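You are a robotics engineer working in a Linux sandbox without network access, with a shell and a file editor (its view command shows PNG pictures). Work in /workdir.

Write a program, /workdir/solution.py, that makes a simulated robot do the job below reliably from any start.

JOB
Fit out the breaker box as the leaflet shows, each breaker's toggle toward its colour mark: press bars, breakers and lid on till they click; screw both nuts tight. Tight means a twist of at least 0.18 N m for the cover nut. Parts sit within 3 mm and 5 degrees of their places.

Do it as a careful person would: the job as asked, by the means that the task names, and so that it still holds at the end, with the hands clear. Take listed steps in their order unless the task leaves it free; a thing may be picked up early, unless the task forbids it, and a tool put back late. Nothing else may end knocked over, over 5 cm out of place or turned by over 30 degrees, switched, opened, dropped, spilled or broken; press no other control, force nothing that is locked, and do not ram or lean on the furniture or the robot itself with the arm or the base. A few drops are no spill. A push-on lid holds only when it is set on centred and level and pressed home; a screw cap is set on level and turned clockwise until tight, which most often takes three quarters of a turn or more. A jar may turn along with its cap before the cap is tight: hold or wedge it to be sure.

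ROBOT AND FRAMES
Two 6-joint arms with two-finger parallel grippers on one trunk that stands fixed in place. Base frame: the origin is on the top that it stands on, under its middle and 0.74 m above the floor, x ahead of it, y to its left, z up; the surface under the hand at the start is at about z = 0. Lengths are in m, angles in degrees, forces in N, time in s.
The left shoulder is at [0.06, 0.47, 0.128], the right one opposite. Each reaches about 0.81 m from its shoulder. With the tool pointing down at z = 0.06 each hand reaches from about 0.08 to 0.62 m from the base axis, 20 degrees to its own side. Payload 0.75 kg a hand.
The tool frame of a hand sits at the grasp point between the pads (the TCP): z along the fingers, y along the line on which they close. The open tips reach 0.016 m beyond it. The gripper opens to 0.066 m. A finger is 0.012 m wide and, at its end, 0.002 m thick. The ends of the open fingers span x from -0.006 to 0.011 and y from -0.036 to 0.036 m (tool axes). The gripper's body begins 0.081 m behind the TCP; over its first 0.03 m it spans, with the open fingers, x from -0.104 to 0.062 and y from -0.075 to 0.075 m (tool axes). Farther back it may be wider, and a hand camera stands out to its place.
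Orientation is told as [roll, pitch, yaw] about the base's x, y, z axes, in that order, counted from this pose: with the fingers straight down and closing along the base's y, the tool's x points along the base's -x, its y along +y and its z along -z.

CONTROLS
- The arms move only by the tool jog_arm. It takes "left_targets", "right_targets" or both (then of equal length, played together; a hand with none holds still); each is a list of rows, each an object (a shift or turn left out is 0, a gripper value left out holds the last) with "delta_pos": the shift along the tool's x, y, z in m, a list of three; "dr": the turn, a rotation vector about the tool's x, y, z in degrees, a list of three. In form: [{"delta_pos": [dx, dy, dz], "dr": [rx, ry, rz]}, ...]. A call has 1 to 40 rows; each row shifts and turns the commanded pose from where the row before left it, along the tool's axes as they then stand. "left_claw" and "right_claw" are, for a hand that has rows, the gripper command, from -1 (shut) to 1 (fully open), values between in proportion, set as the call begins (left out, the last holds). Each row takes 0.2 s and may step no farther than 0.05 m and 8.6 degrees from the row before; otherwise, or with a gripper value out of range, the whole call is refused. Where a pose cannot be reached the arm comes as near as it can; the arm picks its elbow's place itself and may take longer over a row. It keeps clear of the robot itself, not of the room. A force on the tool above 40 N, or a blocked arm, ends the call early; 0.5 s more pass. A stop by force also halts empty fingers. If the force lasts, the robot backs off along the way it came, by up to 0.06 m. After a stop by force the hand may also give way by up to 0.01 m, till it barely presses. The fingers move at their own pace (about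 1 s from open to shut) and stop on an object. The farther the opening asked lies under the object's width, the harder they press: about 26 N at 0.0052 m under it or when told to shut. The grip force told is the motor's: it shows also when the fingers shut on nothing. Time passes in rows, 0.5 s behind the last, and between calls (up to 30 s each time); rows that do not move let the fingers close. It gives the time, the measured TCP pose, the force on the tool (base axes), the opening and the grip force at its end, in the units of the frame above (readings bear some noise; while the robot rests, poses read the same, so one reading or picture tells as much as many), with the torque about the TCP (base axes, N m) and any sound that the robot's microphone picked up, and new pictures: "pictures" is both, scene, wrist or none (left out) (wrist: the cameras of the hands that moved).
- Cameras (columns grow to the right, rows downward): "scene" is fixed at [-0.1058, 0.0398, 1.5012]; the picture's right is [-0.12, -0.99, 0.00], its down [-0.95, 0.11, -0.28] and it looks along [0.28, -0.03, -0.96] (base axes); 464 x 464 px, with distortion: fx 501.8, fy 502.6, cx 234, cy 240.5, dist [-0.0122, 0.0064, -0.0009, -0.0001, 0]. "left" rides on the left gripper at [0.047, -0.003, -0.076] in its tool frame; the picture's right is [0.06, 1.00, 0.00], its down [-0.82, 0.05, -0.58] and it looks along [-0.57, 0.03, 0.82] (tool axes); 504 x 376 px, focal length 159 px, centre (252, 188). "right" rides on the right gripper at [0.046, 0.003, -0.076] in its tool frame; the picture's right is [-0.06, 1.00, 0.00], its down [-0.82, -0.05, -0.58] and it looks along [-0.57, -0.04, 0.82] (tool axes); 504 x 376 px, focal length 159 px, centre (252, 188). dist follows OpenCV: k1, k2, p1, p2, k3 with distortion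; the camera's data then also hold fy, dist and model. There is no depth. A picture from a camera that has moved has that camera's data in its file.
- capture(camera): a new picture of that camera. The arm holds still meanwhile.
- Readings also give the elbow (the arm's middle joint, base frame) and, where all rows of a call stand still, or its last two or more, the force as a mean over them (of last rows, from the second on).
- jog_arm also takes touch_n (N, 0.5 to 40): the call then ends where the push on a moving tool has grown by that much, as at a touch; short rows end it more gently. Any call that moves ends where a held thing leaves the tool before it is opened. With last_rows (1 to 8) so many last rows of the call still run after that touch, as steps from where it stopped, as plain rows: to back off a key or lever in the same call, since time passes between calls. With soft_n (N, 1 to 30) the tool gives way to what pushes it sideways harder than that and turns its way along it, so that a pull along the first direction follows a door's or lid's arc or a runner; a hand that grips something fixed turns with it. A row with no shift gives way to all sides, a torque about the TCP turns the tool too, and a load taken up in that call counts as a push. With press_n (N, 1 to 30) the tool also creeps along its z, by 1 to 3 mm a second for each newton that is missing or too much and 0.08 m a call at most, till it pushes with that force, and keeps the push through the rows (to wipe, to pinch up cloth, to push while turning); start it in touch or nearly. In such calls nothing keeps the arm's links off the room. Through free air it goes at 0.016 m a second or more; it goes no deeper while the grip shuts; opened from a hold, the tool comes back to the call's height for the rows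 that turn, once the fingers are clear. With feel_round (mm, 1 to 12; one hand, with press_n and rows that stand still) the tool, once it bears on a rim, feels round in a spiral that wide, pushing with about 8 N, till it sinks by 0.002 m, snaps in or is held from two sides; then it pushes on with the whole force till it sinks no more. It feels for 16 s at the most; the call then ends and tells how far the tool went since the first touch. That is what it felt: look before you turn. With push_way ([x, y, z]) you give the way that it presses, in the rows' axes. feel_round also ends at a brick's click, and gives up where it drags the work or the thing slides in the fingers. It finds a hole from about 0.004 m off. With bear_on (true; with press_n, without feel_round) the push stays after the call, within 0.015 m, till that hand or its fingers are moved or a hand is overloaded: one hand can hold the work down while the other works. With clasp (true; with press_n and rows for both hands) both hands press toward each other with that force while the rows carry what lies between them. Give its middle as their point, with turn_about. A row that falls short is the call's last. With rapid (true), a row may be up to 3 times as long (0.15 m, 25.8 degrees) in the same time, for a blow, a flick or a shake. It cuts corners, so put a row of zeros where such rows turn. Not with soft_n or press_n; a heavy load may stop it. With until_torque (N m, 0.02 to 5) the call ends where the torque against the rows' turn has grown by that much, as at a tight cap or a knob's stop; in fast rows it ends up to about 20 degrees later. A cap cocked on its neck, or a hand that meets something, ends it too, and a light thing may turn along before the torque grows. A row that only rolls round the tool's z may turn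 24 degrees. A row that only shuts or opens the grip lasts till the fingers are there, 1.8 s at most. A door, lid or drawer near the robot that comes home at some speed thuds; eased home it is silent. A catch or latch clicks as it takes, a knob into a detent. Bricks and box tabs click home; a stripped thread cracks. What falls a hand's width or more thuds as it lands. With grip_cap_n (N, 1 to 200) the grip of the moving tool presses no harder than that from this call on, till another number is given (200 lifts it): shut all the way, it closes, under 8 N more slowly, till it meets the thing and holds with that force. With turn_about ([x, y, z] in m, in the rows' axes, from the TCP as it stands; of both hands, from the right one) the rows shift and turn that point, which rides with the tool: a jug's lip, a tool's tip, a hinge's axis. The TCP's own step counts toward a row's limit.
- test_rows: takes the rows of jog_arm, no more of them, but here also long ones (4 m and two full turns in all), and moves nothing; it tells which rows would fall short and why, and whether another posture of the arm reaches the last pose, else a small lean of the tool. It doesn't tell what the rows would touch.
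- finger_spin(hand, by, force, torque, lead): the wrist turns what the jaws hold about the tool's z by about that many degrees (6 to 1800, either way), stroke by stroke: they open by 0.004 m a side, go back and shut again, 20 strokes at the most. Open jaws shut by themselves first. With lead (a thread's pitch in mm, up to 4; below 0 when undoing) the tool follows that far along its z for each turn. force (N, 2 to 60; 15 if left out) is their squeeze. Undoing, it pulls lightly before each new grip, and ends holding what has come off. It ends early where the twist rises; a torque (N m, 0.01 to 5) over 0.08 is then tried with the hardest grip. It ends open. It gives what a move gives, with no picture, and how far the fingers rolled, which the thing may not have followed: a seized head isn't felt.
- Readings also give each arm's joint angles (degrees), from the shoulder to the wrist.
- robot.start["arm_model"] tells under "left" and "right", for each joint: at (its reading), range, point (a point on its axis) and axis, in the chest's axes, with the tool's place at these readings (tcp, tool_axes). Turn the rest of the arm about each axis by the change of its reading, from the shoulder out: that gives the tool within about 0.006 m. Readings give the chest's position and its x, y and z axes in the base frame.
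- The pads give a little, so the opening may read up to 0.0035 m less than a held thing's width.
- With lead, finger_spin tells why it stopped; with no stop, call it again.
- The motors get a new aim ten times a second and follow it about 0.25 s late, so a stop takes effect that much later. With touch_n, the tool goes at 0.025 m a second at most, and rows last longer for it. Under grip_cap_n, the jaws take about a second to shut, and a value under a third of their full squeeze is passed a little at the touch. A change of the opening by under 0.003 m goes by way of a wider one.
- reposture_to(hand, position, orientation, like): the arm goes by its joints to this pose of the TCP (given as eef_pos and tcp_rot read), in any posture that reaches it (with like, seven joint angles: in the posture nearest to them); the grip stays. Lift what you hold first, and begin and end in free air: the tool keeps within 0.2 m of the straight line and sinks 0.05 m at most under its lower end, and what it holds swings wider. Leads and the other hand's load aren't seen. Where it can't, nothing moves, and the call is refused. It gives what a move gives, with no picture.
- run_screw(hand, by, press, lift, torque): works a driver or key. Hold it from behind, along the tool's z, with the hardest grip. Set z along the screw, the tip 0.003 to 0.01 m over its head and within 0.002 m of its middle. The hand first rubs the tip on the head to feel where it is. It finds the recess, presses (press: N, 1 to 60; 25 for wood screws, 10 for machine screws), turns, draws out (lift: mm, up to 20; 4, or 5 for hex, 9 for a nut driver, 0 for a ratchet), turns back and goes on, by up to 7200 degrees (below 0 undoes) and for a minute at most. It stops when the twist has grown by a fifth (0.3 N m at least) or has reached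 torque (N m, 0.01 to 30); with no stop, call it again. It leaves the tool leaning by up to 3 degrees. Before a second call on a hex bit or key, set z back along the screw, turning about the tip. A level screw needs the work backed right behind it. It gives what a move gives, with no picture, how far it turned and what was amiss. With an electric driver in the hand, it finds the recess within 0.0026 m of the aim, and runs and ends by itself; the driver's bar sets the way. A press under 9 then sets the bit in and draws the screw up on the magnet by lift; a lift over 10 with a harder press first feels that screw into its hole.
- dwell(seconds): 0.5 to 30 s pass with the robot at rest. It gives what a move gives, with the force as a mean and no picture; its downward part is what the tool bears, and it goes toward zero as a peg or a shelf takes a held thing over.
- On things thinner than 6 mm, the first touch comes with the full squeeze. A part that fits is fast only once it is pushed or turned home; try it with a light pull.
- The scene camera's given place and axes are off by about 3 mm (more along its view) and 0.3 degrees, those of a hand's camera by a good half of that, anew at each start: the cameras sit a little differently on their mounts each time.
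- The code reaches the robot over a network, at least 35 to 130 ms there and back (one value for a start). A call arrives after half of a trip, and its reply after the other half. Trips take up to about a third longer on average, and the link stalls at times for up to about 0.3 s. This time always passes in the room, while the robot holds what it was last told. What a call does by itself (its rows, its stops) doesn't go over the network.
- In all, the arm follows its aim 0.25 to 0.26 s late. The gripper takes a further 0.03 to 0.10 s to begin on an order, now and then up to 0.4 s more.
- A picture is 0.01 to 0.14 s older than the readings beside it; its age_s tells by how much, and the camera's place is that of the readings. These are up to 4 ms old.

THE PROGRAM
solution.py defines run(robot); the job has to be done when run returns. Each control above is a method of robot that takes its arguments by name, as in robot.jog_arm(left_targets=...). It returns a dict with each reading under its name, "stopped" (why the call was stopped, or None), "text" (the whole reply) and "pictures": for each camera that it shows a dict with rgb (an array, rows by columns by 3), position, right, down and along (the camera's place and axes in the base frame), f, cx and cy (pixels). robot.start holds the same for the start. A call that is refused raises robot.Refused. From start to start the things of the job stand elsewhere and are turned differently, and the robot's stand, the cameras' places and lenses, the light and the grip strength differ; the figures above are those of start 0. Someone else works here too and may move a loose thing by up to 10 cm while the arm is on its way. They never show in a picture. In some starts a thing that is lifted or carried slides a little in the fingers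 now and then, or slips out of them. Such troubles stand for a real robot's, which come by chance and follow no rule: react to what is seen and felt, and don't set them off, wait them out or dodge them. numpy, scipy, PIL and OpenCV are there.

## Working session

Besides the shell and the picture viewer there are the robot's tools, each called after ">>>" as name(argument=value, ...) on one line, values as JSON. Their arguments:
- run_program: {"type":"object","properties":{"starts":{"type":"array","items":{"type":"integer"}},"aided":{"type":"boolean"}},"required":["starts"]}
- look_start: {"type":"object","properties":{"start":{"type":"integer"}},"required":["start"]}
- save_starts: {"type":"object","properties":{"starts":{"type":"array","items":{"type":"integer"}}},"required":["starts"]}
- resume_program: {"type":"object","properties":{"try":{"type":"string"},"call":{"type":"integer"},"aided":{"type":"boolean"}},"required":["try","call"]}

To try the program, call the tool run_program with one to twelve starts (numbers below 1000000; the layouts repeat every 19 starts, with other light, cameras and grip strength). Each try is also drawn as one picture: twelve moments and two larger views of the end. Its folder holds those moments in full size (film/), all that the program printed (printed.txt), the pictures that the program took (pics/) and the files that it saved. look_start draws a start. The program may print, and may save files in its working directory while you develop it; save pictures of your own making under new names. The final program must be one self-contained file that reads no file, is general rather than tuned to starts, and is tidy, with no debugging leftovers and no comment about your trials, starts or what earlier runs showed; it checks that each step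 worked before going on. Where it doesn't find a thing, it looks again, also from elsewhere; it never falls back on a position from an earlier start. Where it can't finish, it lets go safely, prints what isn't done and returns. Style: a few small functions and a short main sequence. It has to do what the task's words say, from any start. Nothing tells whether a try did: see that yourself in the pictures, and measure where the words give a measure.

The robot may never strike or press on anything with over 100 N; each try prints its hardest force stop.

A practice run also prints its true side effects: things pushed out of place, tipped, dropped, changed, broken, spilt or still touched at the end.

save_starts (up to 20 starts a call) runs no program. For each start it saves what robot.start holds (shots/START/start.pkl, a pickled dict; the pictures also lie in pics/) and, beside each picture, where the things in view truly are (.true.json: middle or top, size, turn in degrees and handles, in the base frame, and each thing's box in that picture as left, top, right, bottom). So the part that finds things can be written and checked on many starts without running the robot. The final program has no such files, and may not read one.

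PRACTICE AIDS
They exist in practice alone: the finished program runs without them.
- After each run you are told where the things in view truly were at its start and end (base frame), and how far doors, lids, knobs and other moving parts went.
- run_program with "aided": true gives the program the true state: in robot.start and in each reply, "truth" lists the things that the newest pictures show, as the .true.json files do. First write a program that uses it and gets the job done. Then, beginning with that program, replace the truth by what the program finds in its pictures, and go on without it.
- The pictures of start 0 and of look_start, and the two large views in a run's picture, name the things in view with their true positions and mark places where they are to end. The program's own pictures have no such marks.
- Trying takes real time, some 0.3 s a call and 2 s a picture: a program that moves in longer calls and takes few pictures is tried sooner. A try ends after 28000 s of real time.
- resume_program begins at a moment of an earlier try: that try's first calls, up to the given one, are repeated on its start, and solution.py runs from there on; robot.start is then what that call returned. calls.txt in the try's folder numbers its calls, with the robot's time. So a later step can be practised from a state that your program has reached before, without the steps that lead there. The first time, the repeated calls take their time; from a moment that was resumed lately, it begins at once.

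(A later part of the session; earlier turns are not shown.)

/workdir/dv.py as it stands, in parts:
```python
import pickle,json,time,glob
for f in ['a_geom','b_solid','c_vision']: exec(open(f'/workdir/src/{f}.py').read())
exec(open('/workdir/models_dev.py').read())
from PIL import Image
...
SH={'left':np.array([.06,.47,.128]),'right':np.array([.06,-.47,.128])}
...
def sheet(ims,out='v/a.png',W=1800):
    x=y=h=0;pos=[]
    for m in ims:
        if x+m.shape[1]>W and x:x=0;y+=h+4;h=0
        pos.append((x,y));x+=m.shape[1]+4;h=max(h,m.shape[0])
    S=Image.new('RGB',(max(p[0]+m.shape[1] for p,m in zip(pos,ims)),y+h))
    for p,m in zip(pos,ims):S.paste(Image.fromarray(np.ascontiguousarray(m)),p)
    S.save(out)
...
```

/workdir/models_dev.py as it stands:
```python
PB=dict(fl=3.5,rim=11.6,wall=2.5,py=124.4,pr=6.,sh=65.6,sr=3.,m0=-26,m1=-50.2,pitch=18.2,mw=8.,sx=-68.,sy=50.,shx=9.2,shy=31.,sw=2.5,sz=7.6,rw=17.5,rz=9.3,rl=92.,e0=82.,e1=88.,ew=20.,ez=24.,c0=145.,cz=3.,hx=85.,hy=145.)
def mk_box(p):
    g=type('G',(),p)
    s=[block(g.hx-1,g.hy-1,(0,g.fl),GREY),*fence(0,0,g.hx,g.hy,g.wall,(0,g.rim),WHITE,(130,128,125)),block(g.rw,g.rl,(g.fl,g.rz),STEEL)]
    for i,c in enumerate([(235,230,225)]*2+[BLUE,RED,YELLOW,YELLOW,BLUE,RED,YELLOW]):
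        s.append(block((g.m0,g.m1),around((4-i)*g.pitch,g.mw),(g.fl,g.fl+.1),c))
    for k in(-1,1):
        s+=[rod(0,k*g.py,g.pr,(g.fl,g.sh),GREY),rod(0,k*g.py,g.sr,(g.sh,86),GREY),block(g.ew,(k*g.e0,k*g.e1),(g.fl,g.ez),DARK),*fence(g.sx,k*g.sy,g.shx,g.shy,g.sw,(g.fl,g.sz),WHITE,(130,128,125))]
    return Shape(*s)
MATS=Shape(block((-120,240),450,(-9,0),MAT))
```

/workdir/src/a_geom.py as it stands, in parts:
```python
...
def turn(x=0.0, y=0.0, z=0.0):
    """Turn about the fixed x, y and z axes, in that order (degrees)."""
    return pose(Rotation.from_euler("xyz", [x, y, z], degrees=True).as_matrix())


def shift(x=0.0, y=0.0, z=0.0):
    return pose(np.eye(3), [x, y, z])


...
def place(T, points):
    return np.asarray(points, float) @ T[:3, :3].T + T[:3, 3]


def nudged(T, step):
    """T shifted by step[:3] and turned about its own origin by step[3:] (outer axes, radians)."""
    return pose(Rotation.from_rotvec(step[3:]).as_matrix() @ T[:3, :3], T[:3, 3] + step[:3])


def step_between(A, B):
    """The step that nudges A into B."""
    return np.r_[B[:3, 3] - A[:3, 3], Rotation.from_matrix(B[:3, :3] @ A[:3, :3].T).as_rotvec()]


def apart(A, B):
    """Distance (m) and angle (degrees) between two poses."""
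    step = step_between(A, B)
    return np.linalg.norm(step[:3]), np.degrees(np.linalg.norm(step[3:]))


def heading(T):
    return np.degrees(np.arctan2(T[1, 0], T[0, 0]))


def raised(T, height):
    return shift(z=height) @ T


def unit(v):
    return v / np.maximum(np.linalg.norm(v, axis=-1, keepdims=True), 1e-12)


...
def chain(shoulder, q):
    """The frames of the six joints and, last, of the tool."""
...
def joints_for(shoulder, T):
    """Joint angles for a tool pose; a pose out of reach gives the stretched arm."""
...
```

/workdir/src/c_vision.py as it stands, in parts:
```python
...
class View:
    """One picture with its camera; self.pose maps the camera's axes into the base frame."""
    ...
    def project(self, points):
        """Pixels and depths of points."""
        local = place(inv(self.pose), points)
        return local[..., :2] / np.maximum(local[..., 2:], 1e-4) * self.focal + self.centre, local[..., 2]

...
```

View /workdir/v/a.png

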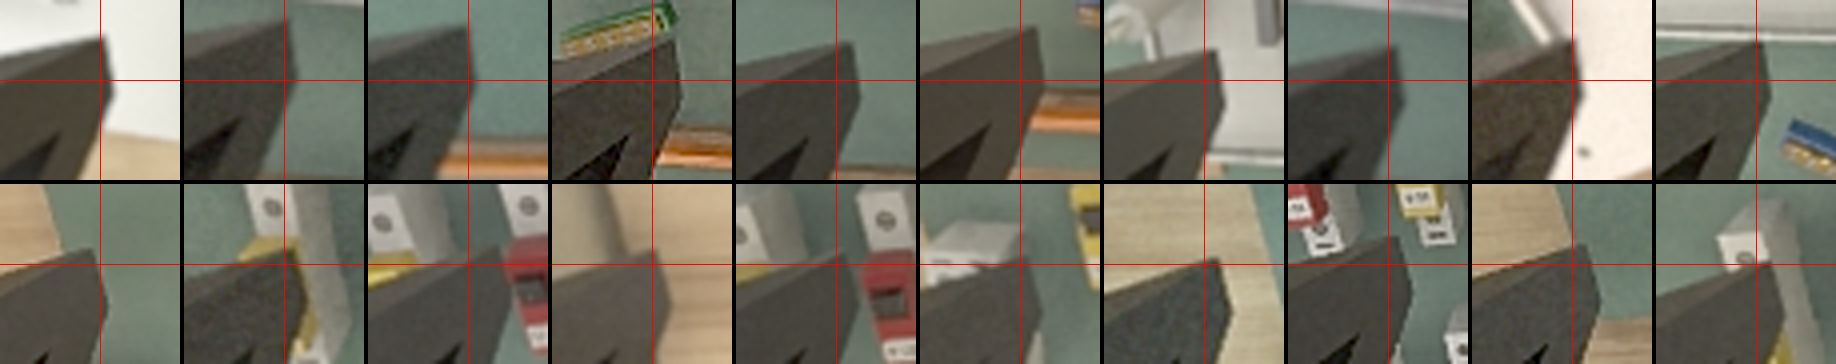

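```bash
cd /workdir; cat > src/e_arm.py <<'E'


# ---------------------------------------------------------------- an arm that learns its own errors

# What is learnt: joint offsets, joint slack, sag of shoulder and elbow, camera mount, place of the base.
OFFSETS, SLACK, SAG, MOUNT, BASE = slice(0, 6), slice(6, 12), slice(12, 14), slice(14, 20), slice(20, 23)
DOUBT = np.r_[np.radians([2, 1.5, 2, 3, 3, 3, .05, .06, .12, .1, .12, .15, .5, .5]),
              [1.3 * MM] * 3, np.radians([.25] * 3), 7 * MM, 7 * MM, 1 * MM]
FINGER = MM * np.array([(11, 0, 14), (0.5, 0, 14), (11, 2.5, 14), (0.5, 2.5, 14), (-21, 7, -62), (-21, 24, -62),
                        (14, 5, -48), (14, 22, -48)])
KNUCKLE = MM * np.array([(x, y, z) for x, z in ((17, -48), (26, -53), (28, -62), (20, -80), (-16, -80), (-16, -62))
                         for y in (7, 28)])
FULL_GAP = 0.066


class Arm:
    """Poses are true tool poses in the frame in which the box is known."""

    def __init__(self, robot, name):
        start = robot.start
        self.robot, self.name = robot, name
        self.shoulder = np.add(start["arm_model"][name]["point"][1], start["chest position"])
        self.side = np.sign(self.shoulder[1])
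        self.errors, self.doubt = np.zeros(len(DOUBT)), np.diag(DOUBT ** 2)
        self.play = np.zeros(6)  # how far each joint's command lies beyond its reading
        self.read(start)
        self.mount = inv(chain(self.shoulder, self.q)[-1]) @ View(start["pictures"][name]).pose

    def read(self, reply):
        self.reply, self.gap = reply, reply[self.name + "_finger_gap"]
        read = shift(*reply[self.name + "_eef_pos"]) @ turn(*reply[self.name + "_tcp_rot"]) @ DOWN
        self.q = joints_for(self.shoulder, read)

    # -- calibration

    @staticmethod
    def joint_errors(q, errors):
        levers = np.array([0.6 * np.sin(q[1] + 0.2) + 0.4 * np.cos(q[1] + q[2]), np.cos(q[1] + q[2])]) - 0.8
        return errors[OFFSETS] + errors[SLACK] + np.r_[0, errors[SAG] * levers, 0, 0, 0]

    def tool(self, errors=None):
        errors = self.errors if errors is None else errors
        return chain(self.shoulder + errors[BASE], self.q + self.joint_errors(self.q, errors))[-1]

    def camera(self, errors=None):
        errors = self.errors if errors is None else errors
        return self.tool(errors) @ nudged(self.mount, errors[MOUNT])

    def joints(self, T):
        """The readings at which the tool truly is at T."""
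        q = joints_for(self.shoulder + self.errors[BASE], T)
        return q - self.joint_errors(q - self.errors[OFFSETS], self.errors)

    def look(self):
        picture = self.reply["pictures"].get(self.name) or self.robot.capture(camera=self.name)["pictures"][self.name]
        return self.aim(View(picture))

    def aim(self, view):
        """Give a picture the camera's pose and blank out the fingers."""
        view.pose, view.hidden = self.camera(), np.zeros_like(view.hidden)
        for side, piece in itertools.product((-1, 1), (FINGER, KNUCKLE)):
            uv, _ = view.project(place(self.tool(), (piece + [0, self.gap / 2, 0]) * [1, side, 1]))
            cv2.fillConvexPoly(view.hidden, cv2.convexHull(uv.clip(-3000, 3000).round().astype(np.int32)), 1)
        view.hidden = cv2.dilate(view.hidden, np.ones((7, 7)))
        return view

    def sight_rates(self, origin):
        """How a fixed frame seems to move, in this camera's picture, for each error of the arm."""
        camera = self.camera()
        return np.array([step_between(origin, camera @ inv(self.camera(self.errors + d)) @ origin)
                         for d in np.eye(len(DOUBT)) * 1e-5]).T / 1e-5

    def learn(self, rates, step, cov):
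        """Kalman update from the posterior (step, cov) of a fit whose prior came from these rates."""
        prior = rates @ self.doubt @ rates.T
        gain = self.doubt @ rates.T @ np.linalg.inv(prior)
        self.errors = self.errors + gain @ step
        self.doubt = self.doubt - gain @ (prior - cov) @ gain.T

    def forget_slack(self, moved):
        kept = np.ones(len(DOUBT))
        kept[SLACK] = np.exp(-np.degrees(np.abs(moved).max()) / 25)
        self.errors = self.errors * kept
        self.doubt = self.doubt * np.outer(kept, kept) + np.diag((1 - kept ** 2) * DOUBT ** 2)

    # -- motion

    def play_limits(self, q):
        """The play at which each joint starts to move backward, and forward, against its friction."""
        radius = np.hypot(*chain(np.zeros(3), q)[4][:2, 3])
        return (np.radians([-0.15, 0.35 - 4.9 * radius, -0.5, -0.15, -0.3, -0.2]),
                np.radians([0.15, 0.15, 0.5, 0.15, 0.25, 0.2]))

    def jog(self, commands, **options):
        """Send commanded poses, counted from self.command(), as rows; keep track of the play."""
        before, start = self.q, self.command()
        rows = [inv(A) @ B for A, B in zip([start] + commands, commands)]
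        if "claw" in options:
            options[self.name + "_claw"] = options.pop("claw")
        options[self.name + "_targets"] = [
            {"delta_pos": D[:3, 3].tolist(), "dr": Rotation.from_matrix(D[:3, :3]).as_rotvec(degrees=True).tolist()}
            for D in rows]
        self.read(self.robot.jog_arm(**options))
        self.play = np.clip(joints_for(self.shoulder, commands[-1]) - self.q, *self.play_limits(self.q))
        self.forget_slack(self.q - before)
        return self.reply

    def command(self):
        return chain(self.shoulder, self.q + self.play)[-1]

    def commands_along(self, poses):
        """Commanded poses that take the tool through these poses, with the joints' play made up for."""
        q, play, commands = self.q, self.play, []
        for T in poses:
            goal = self.joints(T)
            backward, forward = self.play_limits(goal)
            share = np.clip(np.abs(goal - q) / np.radians(0.1), 0, 1)
            q, play = goal, play + share * (np.where(goal > q, forward, backward) - play)
            commands.append(chain(self.shoulder, q + play)[-1])
        return commands

    def follow(self, poses, rest=0, **options):
        commands = []
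        for command in self.commands_along(poses):
            commands += line(commands[-1] if commands else self.command(), command, 0.048, 8.4)
        commands += commands[-1:] * rest
        while len(commands) > 40:
            start = self.command()
            reply = self.jog(commands[:36], **{**options, "pictures": "none"})
            if reply["stopped"]:
                return reply
            commands = line(self.command(), commands[36], 0.048, 8.4) + commands[37:]
        return self.jog(commands, **options)

    def move(self, T, step=0.03, **options):
        return self.follow(line(self.tool(), T, step, 7), **options)

    def settle(self, T, within=0.5 * MM, tries=5):
        """Creep up on T until the readings say that the tool is there."""
        for _ in range(tries):
            distance, angle = apart(self.tool(), T)
            if distance < within and angle < 0.5:
                break
            self.move(T)

    def travel(self, T, height, **options):
        """Up to the given height, across, and down to T."""
        here = self.tool()
        high = [raised(P, max(0.0, height - P[2, 3])) for P in (here, T)]
        poses = line(here, high[0], 0.025, 7) + self.crossing(*high) + line(high[1], T, 0.025, 7)
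        return self.follow([self.within_reach(P) for P in poses[:-1]] + [T], **options)

    def crossing(self, A, B):
        """A straight way from A to B on which the wrist rolls the way that its range allows."""
        ends = []
        for P in (A, B):
            axis = np.cross(-UP, P[:3, 2])
            lean = unit(axis) * np.arccos(np.clip(-P[2, 2], -1, 1))
            yaw = heading(nudged(P, np.r_[0, 0, 0, -lean]) @ inv(DOWN))
            q = np.degrees(self.joints(P))
            ends.append(np.r_[P[:3, 3], lean, yaw + 360 * np.round((q[0] - q[5] - yaw) / 360)])
        change = ends[1] - ends[0]
        count = int(max(np.linalg.norm(change[:3]) / 0.03, np.hypot(np.degrees(np.linalg.norm(change[3:6])), change[6]) / 7)) + 1
        return [nudged(turn(z=e[6]) @ DOWN, e[:6]) for e in np.linspace(*ends, count + 1)[1:]]

    def stretch(self, T):
        return np.linalg.norm(T[:3, 3] - HAND * T[:3, 2] - self.shoulder)

    def within_reach(self, T, limit=0.59):
        """T, leant away from the shoulder as far as it takes to reach it."""
        axis = unit(np.cross(T[:3, 2], T[:3, 3] - self.shoulder))
        for _ in range(45):
            if self.stretch(T) <= limit:
                break
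            T = nudged(T, np.r_[0, 0, 0, np.radians(1) * axis])
        return T

    def grip(self, gap, **options):
        return self.jog([self.command()] * 3, claw=float(np.clip(2 * gap / FULL_GAP - 1, -1, 1)), **options)


def line(A, B, step, angle):
    """Poses from A (left out) to B, no farther apart than step and angle."""
    distance, turned = apart(A, B)
    count = int(max(distance / step, turned / angle)) + 1
    return [nudged(A, step_between(A, B) * (k + 1) / count) for k in range(count)]
E
cat >> models_dev.py <<'E'
PB.update(fl=4,rim=13.5,wall=3,py=125,pr=7,sh=67.6,sr=2.5,m0=-26,m1=-50,pitch=18.2,mw=8,sx=-68,sy=50,shx=9,shy=31,sw=2.8,sz=9,rw=17.7,rz=12,rl=91,e0=82.4,e1=90,ew=20,ez=29.2)
E
cat > dv2.py <<'E'
exec(open('/workdir/dv.py').read().replace("'c_vision']","'c_vision','e_arm']").replace("exec(open('/workdir/models_dev.py').read())","exec(open('/workdir/models_dev.py').read())"))
def locate(arm,view,bodies,others=()):
    G=shift(*arm.tool()[:3,3]);rates=arm.sight_rates(G);prior=rates@arm.doubt@rates.T
    wide=np.sqrt(np.trace(prior[3:,3:]))>np.radians(1.2)
    f=Fit(view,[(s,inv(G)@T) for s,T in bodies],G,prior,others,passes=((28,3.),(12,2.),(5,1.),(2,1.)) if wide else ((5,1.),(2,1.)))
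    s=step_between(G,f.pose)
    if f.score>.3: arm.learn(rates,s,f.cov);arm.aim(view)
    return f,s
E
cat > solution.py <<'E'
exec(open('/workdir/dv2.py').read())
def run(robot):
    arms={h:Arm(robot,h) for h in SH};log=[]
    truth={t['name']:t for t in robot.start['truth']};B=shift(*truth['breaker box back']['centre'][:2],.009);box=mk_box(PB)
    def view(h,c,az,tilt,dist,tag,side=0,**k):
        a=arms[h];T=shift(*c)@turn(z=az)@turn(x=side)@turn(y=-tilt)@DOWN@shift(-.025,0,-dist)
        if a.stretch(T)>.598 or abs(a.joints(T)[5])>2.9: print('skip',tag,az,tilt);return
        r=a.travel(T,.16);e0=step_between(T,a.tool());n=r['clock'];a.settle(T);e=step_between(T,a.tool());n=a.reply['clock']-n
        v=a.look();txt=''
        if tag=='box':
            f,s=locate(a,v,[(box,B),(MATS,B)]);txt='score %.2f innov %s %s mount %s'%(f.score,s[:3]*1e3,np.degrees(s[3:]),a.errors[MOUNT][:3]*1e3)
        print(h[0],tag,'e0',(e0[:3]*1e3).round(1),'e',(e[:3]*1e3).round(1),'%.1f'%n,txt,r['stopped'] or '')
        log.append(dict(h=h,tag=tag,v=v,r=a.reply,tool=a.tool(),errors=a.errors))
    c=B[:3,3]+[0,0,.01];h='right'
    for az,tilt,side in [(0,0,10),(90,20,0),(-80,-25,0),(0,25,20),(0,-20,10),(45,10,0),(0,0,30)]: view(h,c,az,tilt,.11,'box',side)
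    for az,tilt in [(0,0),(0,25),(90,20),(-60,30)]: view(h,(.169,-.26,.02),az,tilt,.05 if az==0 else .09,'nut')
    for az,tilt,side in [(0,10,0),(0,30,0),(80,0,0),(80,30,0),(-90,25,0),(20,0,25)]: view(h,(.459,-.467,.07),az,tilt,.06,'main',side)
    for az,tilt,side in [(0,20,10),(30,25,0),(60,25,0),(90,25,0),(0,45,0)]: view(h,(.435,-.05,.025),az,tilt,.05,'bar',side)
    for az,tilt in [(0,0),(0,25),(90,0),(90,25),(-90,25),(150,20),(-90,-25)]: view(h,(.25,-.24,.07),az,tilt,.06,'breaker')
    view(h,c,0,0,.11,'box',10);print(np.degrees(arms[h].errors[:14]))
    arms[h].travel(shift(.25,-.45,.2)@DOWN,.2);h='left'
    for az,tilt,side in [(0,0,-10),(-90,20,0),(80,-25,0),(0,25,-20),(0,-20,-10)]: view(h,c,az,tilt,.11,'box',side)
    for az,tilt,side in [(0,0,0),(0,25,0),(-90,0,0),(-90,30,0),(90,20,0),(0,0,25),(80,40,0)]: view(h,(.341,.36,.07),az,tilt,.07,'cover',side)
    for az,tilt,side in [(0,0,0),(0,25,0),(-90,0,0),(-90,25,0),(80,0,0),(0,0,25)]: view(h,(.384,.186,.02),az,tilt,.085,'lid',side)
    for az,tilt,side in [(0,25,-15),(-45,25,0),(-90,25,-15),(-10,45,-15)]: view(h,(.44,.03,.025),az,tilt,.05,'comb',side)
    view(h,c,0,0,.11,'box',-10);print(np.degrees(arms[h].errors[:14]))
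    pickle.dump([{**e,'v':e['v'].__dict__} for e in log],open('log.pkl','wb'))
E
cat >> dv.py <<'E'
def asview(d):
    v=View.__new__(View);v.__dict__.update(d);return v
E
```

```text
(no output)
```

>>> run_program(starts=[0], aided=true)

```text
start 0: the program ran to its end; ended at 442 s after 353 calls; force stops 0; side effects: none; picture: runs/007_start0/film.png
truly, at the start (base frame, m): busbar comb middle [0.46, -0.025, 0.024], turned -90.0 degrees; breaker box cover middle [0.341, 0.36, 0.045], turned -10.0 degrees; earth terminal bar middle [0.416, -0.047, 0.021], turned -117.0 degrees; neutral terminal bar middle [0.405, 0.057, 0.021], turned 18.0 degrees; main breaker block middle [0.459, -0.467, 0.043], turned -11.0 degrees; twenty amp breaker middle [0.395, -0.24, 0.046], turned -90.0 degrees; ten amp breaker middle [0.25, -0.36, 0.046], turned -90.0 degrees; sixteen amp breaker middle [0.25, -0.24, 0.046], turned -90.0 degrees; sixteen amp breaker middle [0.395, -0.36, 0.046], turned -90.0 degrees; twenty amp breaker middle [0.25, -0.42, 0.046], turned -90.0 degrees; ten amp breaker middle [0.395, -0.3, 0.046], turned -90.0 degrees; sixteen amp breaker middle [0.25, -0.3, 0.046], turned -90.0 degrees; cover nut middle [0.485, -0.225, 0.019], turned -66.0 degrees; cover nut middle [0.169, -0.26, 0.019], turned 153.0 degrees; window lid middle [0.384, 0.186, 0.021], turned -9.0 degrees; breaker box back middle [0.265, -0.025, 0.052], turned -90.0 degrees
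truly, at the end (base frame, m): busbar comb middle [0.46, -0.025, 0.024], turned -90.0 degrees; breaker box cover middle [0.341, 0.36, 0.045], turned -10.0 degrees; earth terminal bar middle [0.416, -0.047, 0.021], turned -117.0 degrees; neutral terminal bar middle [0.405, 0.057, 0.021], turned 18.0 degrees; main breaker block middle [0.459, -0.467, 0.043], turned -11.0 degrees; twenty amp breaker middle [0.395, -0.24, 0.046], turned -90.0 degrees; ten amp breaker middle [0.25, -0.36, 0.046], turned -90.0 degrees; sixteen amp breaker middle [0.25, -0.24, 0.046], turned -90.0 degrees; sixteen amp breaker middle [0.395, -0.36, 0.046], turned -90.0 degrees; twenty amp breaker middle [0.25, -0.42, 0.046], turned -90.0 degrees; ten amp breaker middle [0.395, -0.3, 0.046], turned -90.0 degrees; sixteen amp breaker middle [0.25, -0.3, 0.046], turned -90.0 degrees; cover nut middle [0.485, -0.225, 0.019], turned -66.0 degrees; cover nut middle [0.169, -0.26, 0.019], turned 153.0 degrees; window lid middle [0.347, 0.232, 0.021], turned -11.0 degrees; breaker box back middle [0.265, -0.025, 0.052], turned -90.0 degrees
.2] 1.7  
r bar e0 [ 3.  -0.8  0.4] e [0.5 0.6 1.6] 4.1  
r bar e0 [0.1 0.5 2.8] e [0.3 0.1 1.3] 4.3  
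r bar e0 [-1.8  0.2 -1.4] e [0.4 0.5 1. ] 4.4  
r breaker e0 [0.2 0.8 2.2] e [-1.1 -0.7 -1.3] 4.2  
r breaker e0 [ 0.8 -0.   0. ] e [-0.2 -1.5 -0.9] 4.2  
r breaker e0 [ 0.5 -0.3  0.5] e [-0.1  0.3 -0.3] 4.2  
r breaker e0 [-1.  -1.4  2.1] e [-0.3  0.4  0.1] 4.2  
r breaker e0 [ 0.4 -0.6  2.1] e [0.2 0.3 0.6] 4.2  
r breaker e0 [-0.6 -0.2  3.5] e [-0.3 -0.3 -0.5] 4.2  
r breaker e0 [-0.4 -0.2  2.1] e [ 0.1  0.2 -0. ] 2.5  
r box e0 [ 0.5  3.4 -2.1] e [-0.5  0.2  0.1] 4.2 score 0.58 innov [0.06 0.02 0.66] [ 0.03 -0.01 -0.03] mount [-1.87  0.78  1.81] 
[-1.72 -0.25  0.54  4.47 -0.27 -2.04  0.01  0.04  0.05 -0.   -0.05 -0.02  0.13  0.1 ]
l box e0 [-0.1  1.  -1.5] e [0.6 0.4 0.7] 4.3 score 0.59 innov [-1.51 -1.24  0.31] [-0.5   0.55  2.28] mount [-0.05 -0.   -0.01] 
l box e0 [-1.8  0.9 -4.1] e [-0.2  0.3  0.3] 2.5 score 0.63 innov [-0.61  1.17 -0.71] [ 0.12 -0.13 -0.05] mount [-0.21  0.6   0.03] 
l box e0 [ 1.1  0.4 -0.4] e [-0.3  0.6  1. ] 4.2 score 0.61 innov [ 0.96 -0.85  0.27] [-0.    0.04 -0.01] mount [-0.57  0.8  -0.16] 
l box e0 [-0.3  0.9  1.3] e [-0.1 -0.1 -0.3] 2.7 score 0.66 innov [ 0.78  0.3  -0.29] [ 0.04 -0.04  0.01] mount [-0.58  0.77 -0.72] 
l box e0 [ 0.7 -1.7  9.8] e [ 0.1 -0.5 -3.5] 4.2 score 0.62 innov [-0.22  0.43 -0.07] [ 0.01  0.07 -0.03] mount [-0.59  0.71 -0.75] 
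l cover e0 [-1.   0.5  0.5] e [-0.7  0.1 -0.5] 4.2  
l cover e0 [ 0.7  0.1 -0.8] e [-0.2  0.3 -0.4] 4.3  
l cover e0 [-0.3  1.4  1.2] e [0.5 0.8 0.2] 4.3  
l cover e0 [-0.5  0.7  0.9] e [-0.9 -0.2  0.2] 4.3  
l cover e0 [ 1.4 -1.   2. ] e [-0.7  0.2 -1.4] 4.2  
l cover e0 [-0.2 -1.1 -0.2] e [-0.9 -0.1  0.6] 4.1  
l cover e0 [-0.8 -0.8  0.8] e [-0.2  0.1  0.2] 4.2  
l lid e0 [-0.3  0.9 -0.3] e [-0.3 -0.2 -0.1] 3.0  
l lid e0 [-1.2 -0.8  0.1] e [ 0.2 -0.3 -0.3] 3.3  
l lid e0 [-0.1  1.1  1.4] e [ 1.1 -0.1  1.6] 4.2  
l lid e0 [-1.   0.2 -0.1] e [0.2 0.  0.6] 4.2  
l lid e0 [ 1.1 -1.5  2.2] e [0.8 0.7 0. ] 4.2  
l lid e0 [-0.8  0.   0.5] e [0.1 0.  2.1] 4.1  
l comb e0 [-0.6  1.6 -1.9] e [-0.4  0.2 -1.3] 4.1  
l comb e0 [ 0.4  1.2 -0.6] e [-0.4  1.4 -0.6] 4.3  
l comb e0 [ 0.1  0.5 -0.3] e [-1.1  0.2 -1.3] 4.5  
l comb e0 [-1.4 -0.2  0.5] e [-0.7 -0.2 -1. ] 4.3  
l box e0 [-2.3 -0.5  0.3] e [-0.   0.2  0.4] 4.4 score 0.60 innov [-0.12 -0.03 -0.02] [-0.01  0.02  0.01] mount [-0.6   0.71 -0.75] 
[-0.13  0.04  0.07  0.35  0.18  2.11  0.01  0.   -0.    0.02 -0.    0.01  0.16 -0.01]
```

```bash
cd /workdir; head -7 runs/007_start0/printed.txt; cat > t7.py <<'E'
exec(open('dv.py').read())
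L=pickle.load(open('runs/007_start0/log.pkl','rb'))
print([(i,e['tag']) for i,e in enumerate(L)])
def im(i,c,s):return cv2.resize(L[i]['v']['rgb'][c[1]:c[3],c[0]:c[2]][::-1,::-1].astype(np.uint8),None,fx=s,fy=s,interpolation=cv2.INTER_CUBIC)
ids=lambda t:[i for i,e in enumerate(L) if e['tag']==t]
sheet([im(i,(170,0,340,170),2.6) for i in ids('main')]+[im(i,(215,55,295,135),5) for i in ids('nut')[:2]]+[im(i,(110,20,400,200),3) for i in ids('bar')[::4]],W=1800)
sheet([im(i,(60,0,450,230),2.2) for i in ids('cover')[1::2]+ids('cover')[-1:]]+[im(i,(90,0,420,200),2.6) for i in ids('lid')[2:4]],'v/b.png',W=1800)
E
python3 t7.py
```

```text
r box e0 [-0.2 -0.1  2.2] e [ 0.1  0.2 -0.4] 2.5 score 0.61 innov [-0.23 -0.46  0.78] [-2.46 -3.25  0.69] mount [-0.08 -0.11  0.03] 
r box e0 [-0.1 -1.1 -1. ] e [-0.2  0.3 -0.1] 4.5 score 0.62 innov [ 2.74 -0.76 -0.07] [ 0.13 -0.47 -0.17] mount [-1.39  0.28  0.16] 
r box e0 [2.7 0.3 2.1] e [ 1.  -0.2  0.3] 4.4 score 0.59 innov [0.6  0.6  0.32] [-0.19  0.24  0.09] mount [-1.85  0.29  0.18] 
r box e0 [-0.9  0.7  1.4] e [-0.   1.4  0.8] 4.2 score 0.65 innov [-1.88  0.28  0.3 ] [0.36 0.16 0.35] mount [-1.86  0.52  1.24] 
r box e0 [ 1.8 -1.6 -1.6] e [ 0.2 -0.7 -0.1] 4.3 score 0.60 innov [0.9  0.07 0.38] [ 0.12 -0.03 -0.05] mount [-1.79  0.66  1.74] 
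r box e0 [-0.9 -1.3  1.4] e [ 0.2 -0.   0.3] 2.6 score 0.64 innov [0.06 0.05 0.32] [ 0.06  0.03 -0.03] mount [-1.8   0.73  1.77] 
r box e0 [-0.1 -0.1  1.2] e [-0.8 -1.  -0.9] 4.4 score 0.57 innov [-0.8  -0.2  -0.44] [-0.04  0.1   0.01] mount [-1.88  0.76  1.79] 
[(0, 'box'), (1, 'box'), (2, 'box'), (3, 'box'), (4, 'box'), (5, 'box'), (6, 'box'), (7, 'nut'), (8, 'nut'), (9, 'nut'), (10, 'nut'), (11, 'main'), (12, 'main'), (13, 'main'), (14, 'main'), (15, 'main'), (16, 'main'), (17, 'bar'), (18, 'bar'), (19, 'bar'), (20, 'bar'), (21, 'bar'), (22, 'breaker'), (23, 'breaker'), (24, 'breaker'), (25, 'breaker'), (26, 'breaker'), (27, 'breaker'), (28, 'breaker'), (29, 'box'), (30, 'box'), (31, 'box'), (32, 'box'), (33, 'box'), (34, 'box'), (35, 'cover'), (36, 'cover'), (37, 'cover'), (38, 'cover'), (39, 'cover'), (40, 'cover'), (41, 'cover'), (42, 'lid'), (43, 'lid'), (44, 'lid'), (45, 'lid'), (46, 'lid'), (47, 'lid'), (48, 'comb'), (49, 'comb'), (50, 'comb'), (51, 'comb'), (52, 'box')]
```

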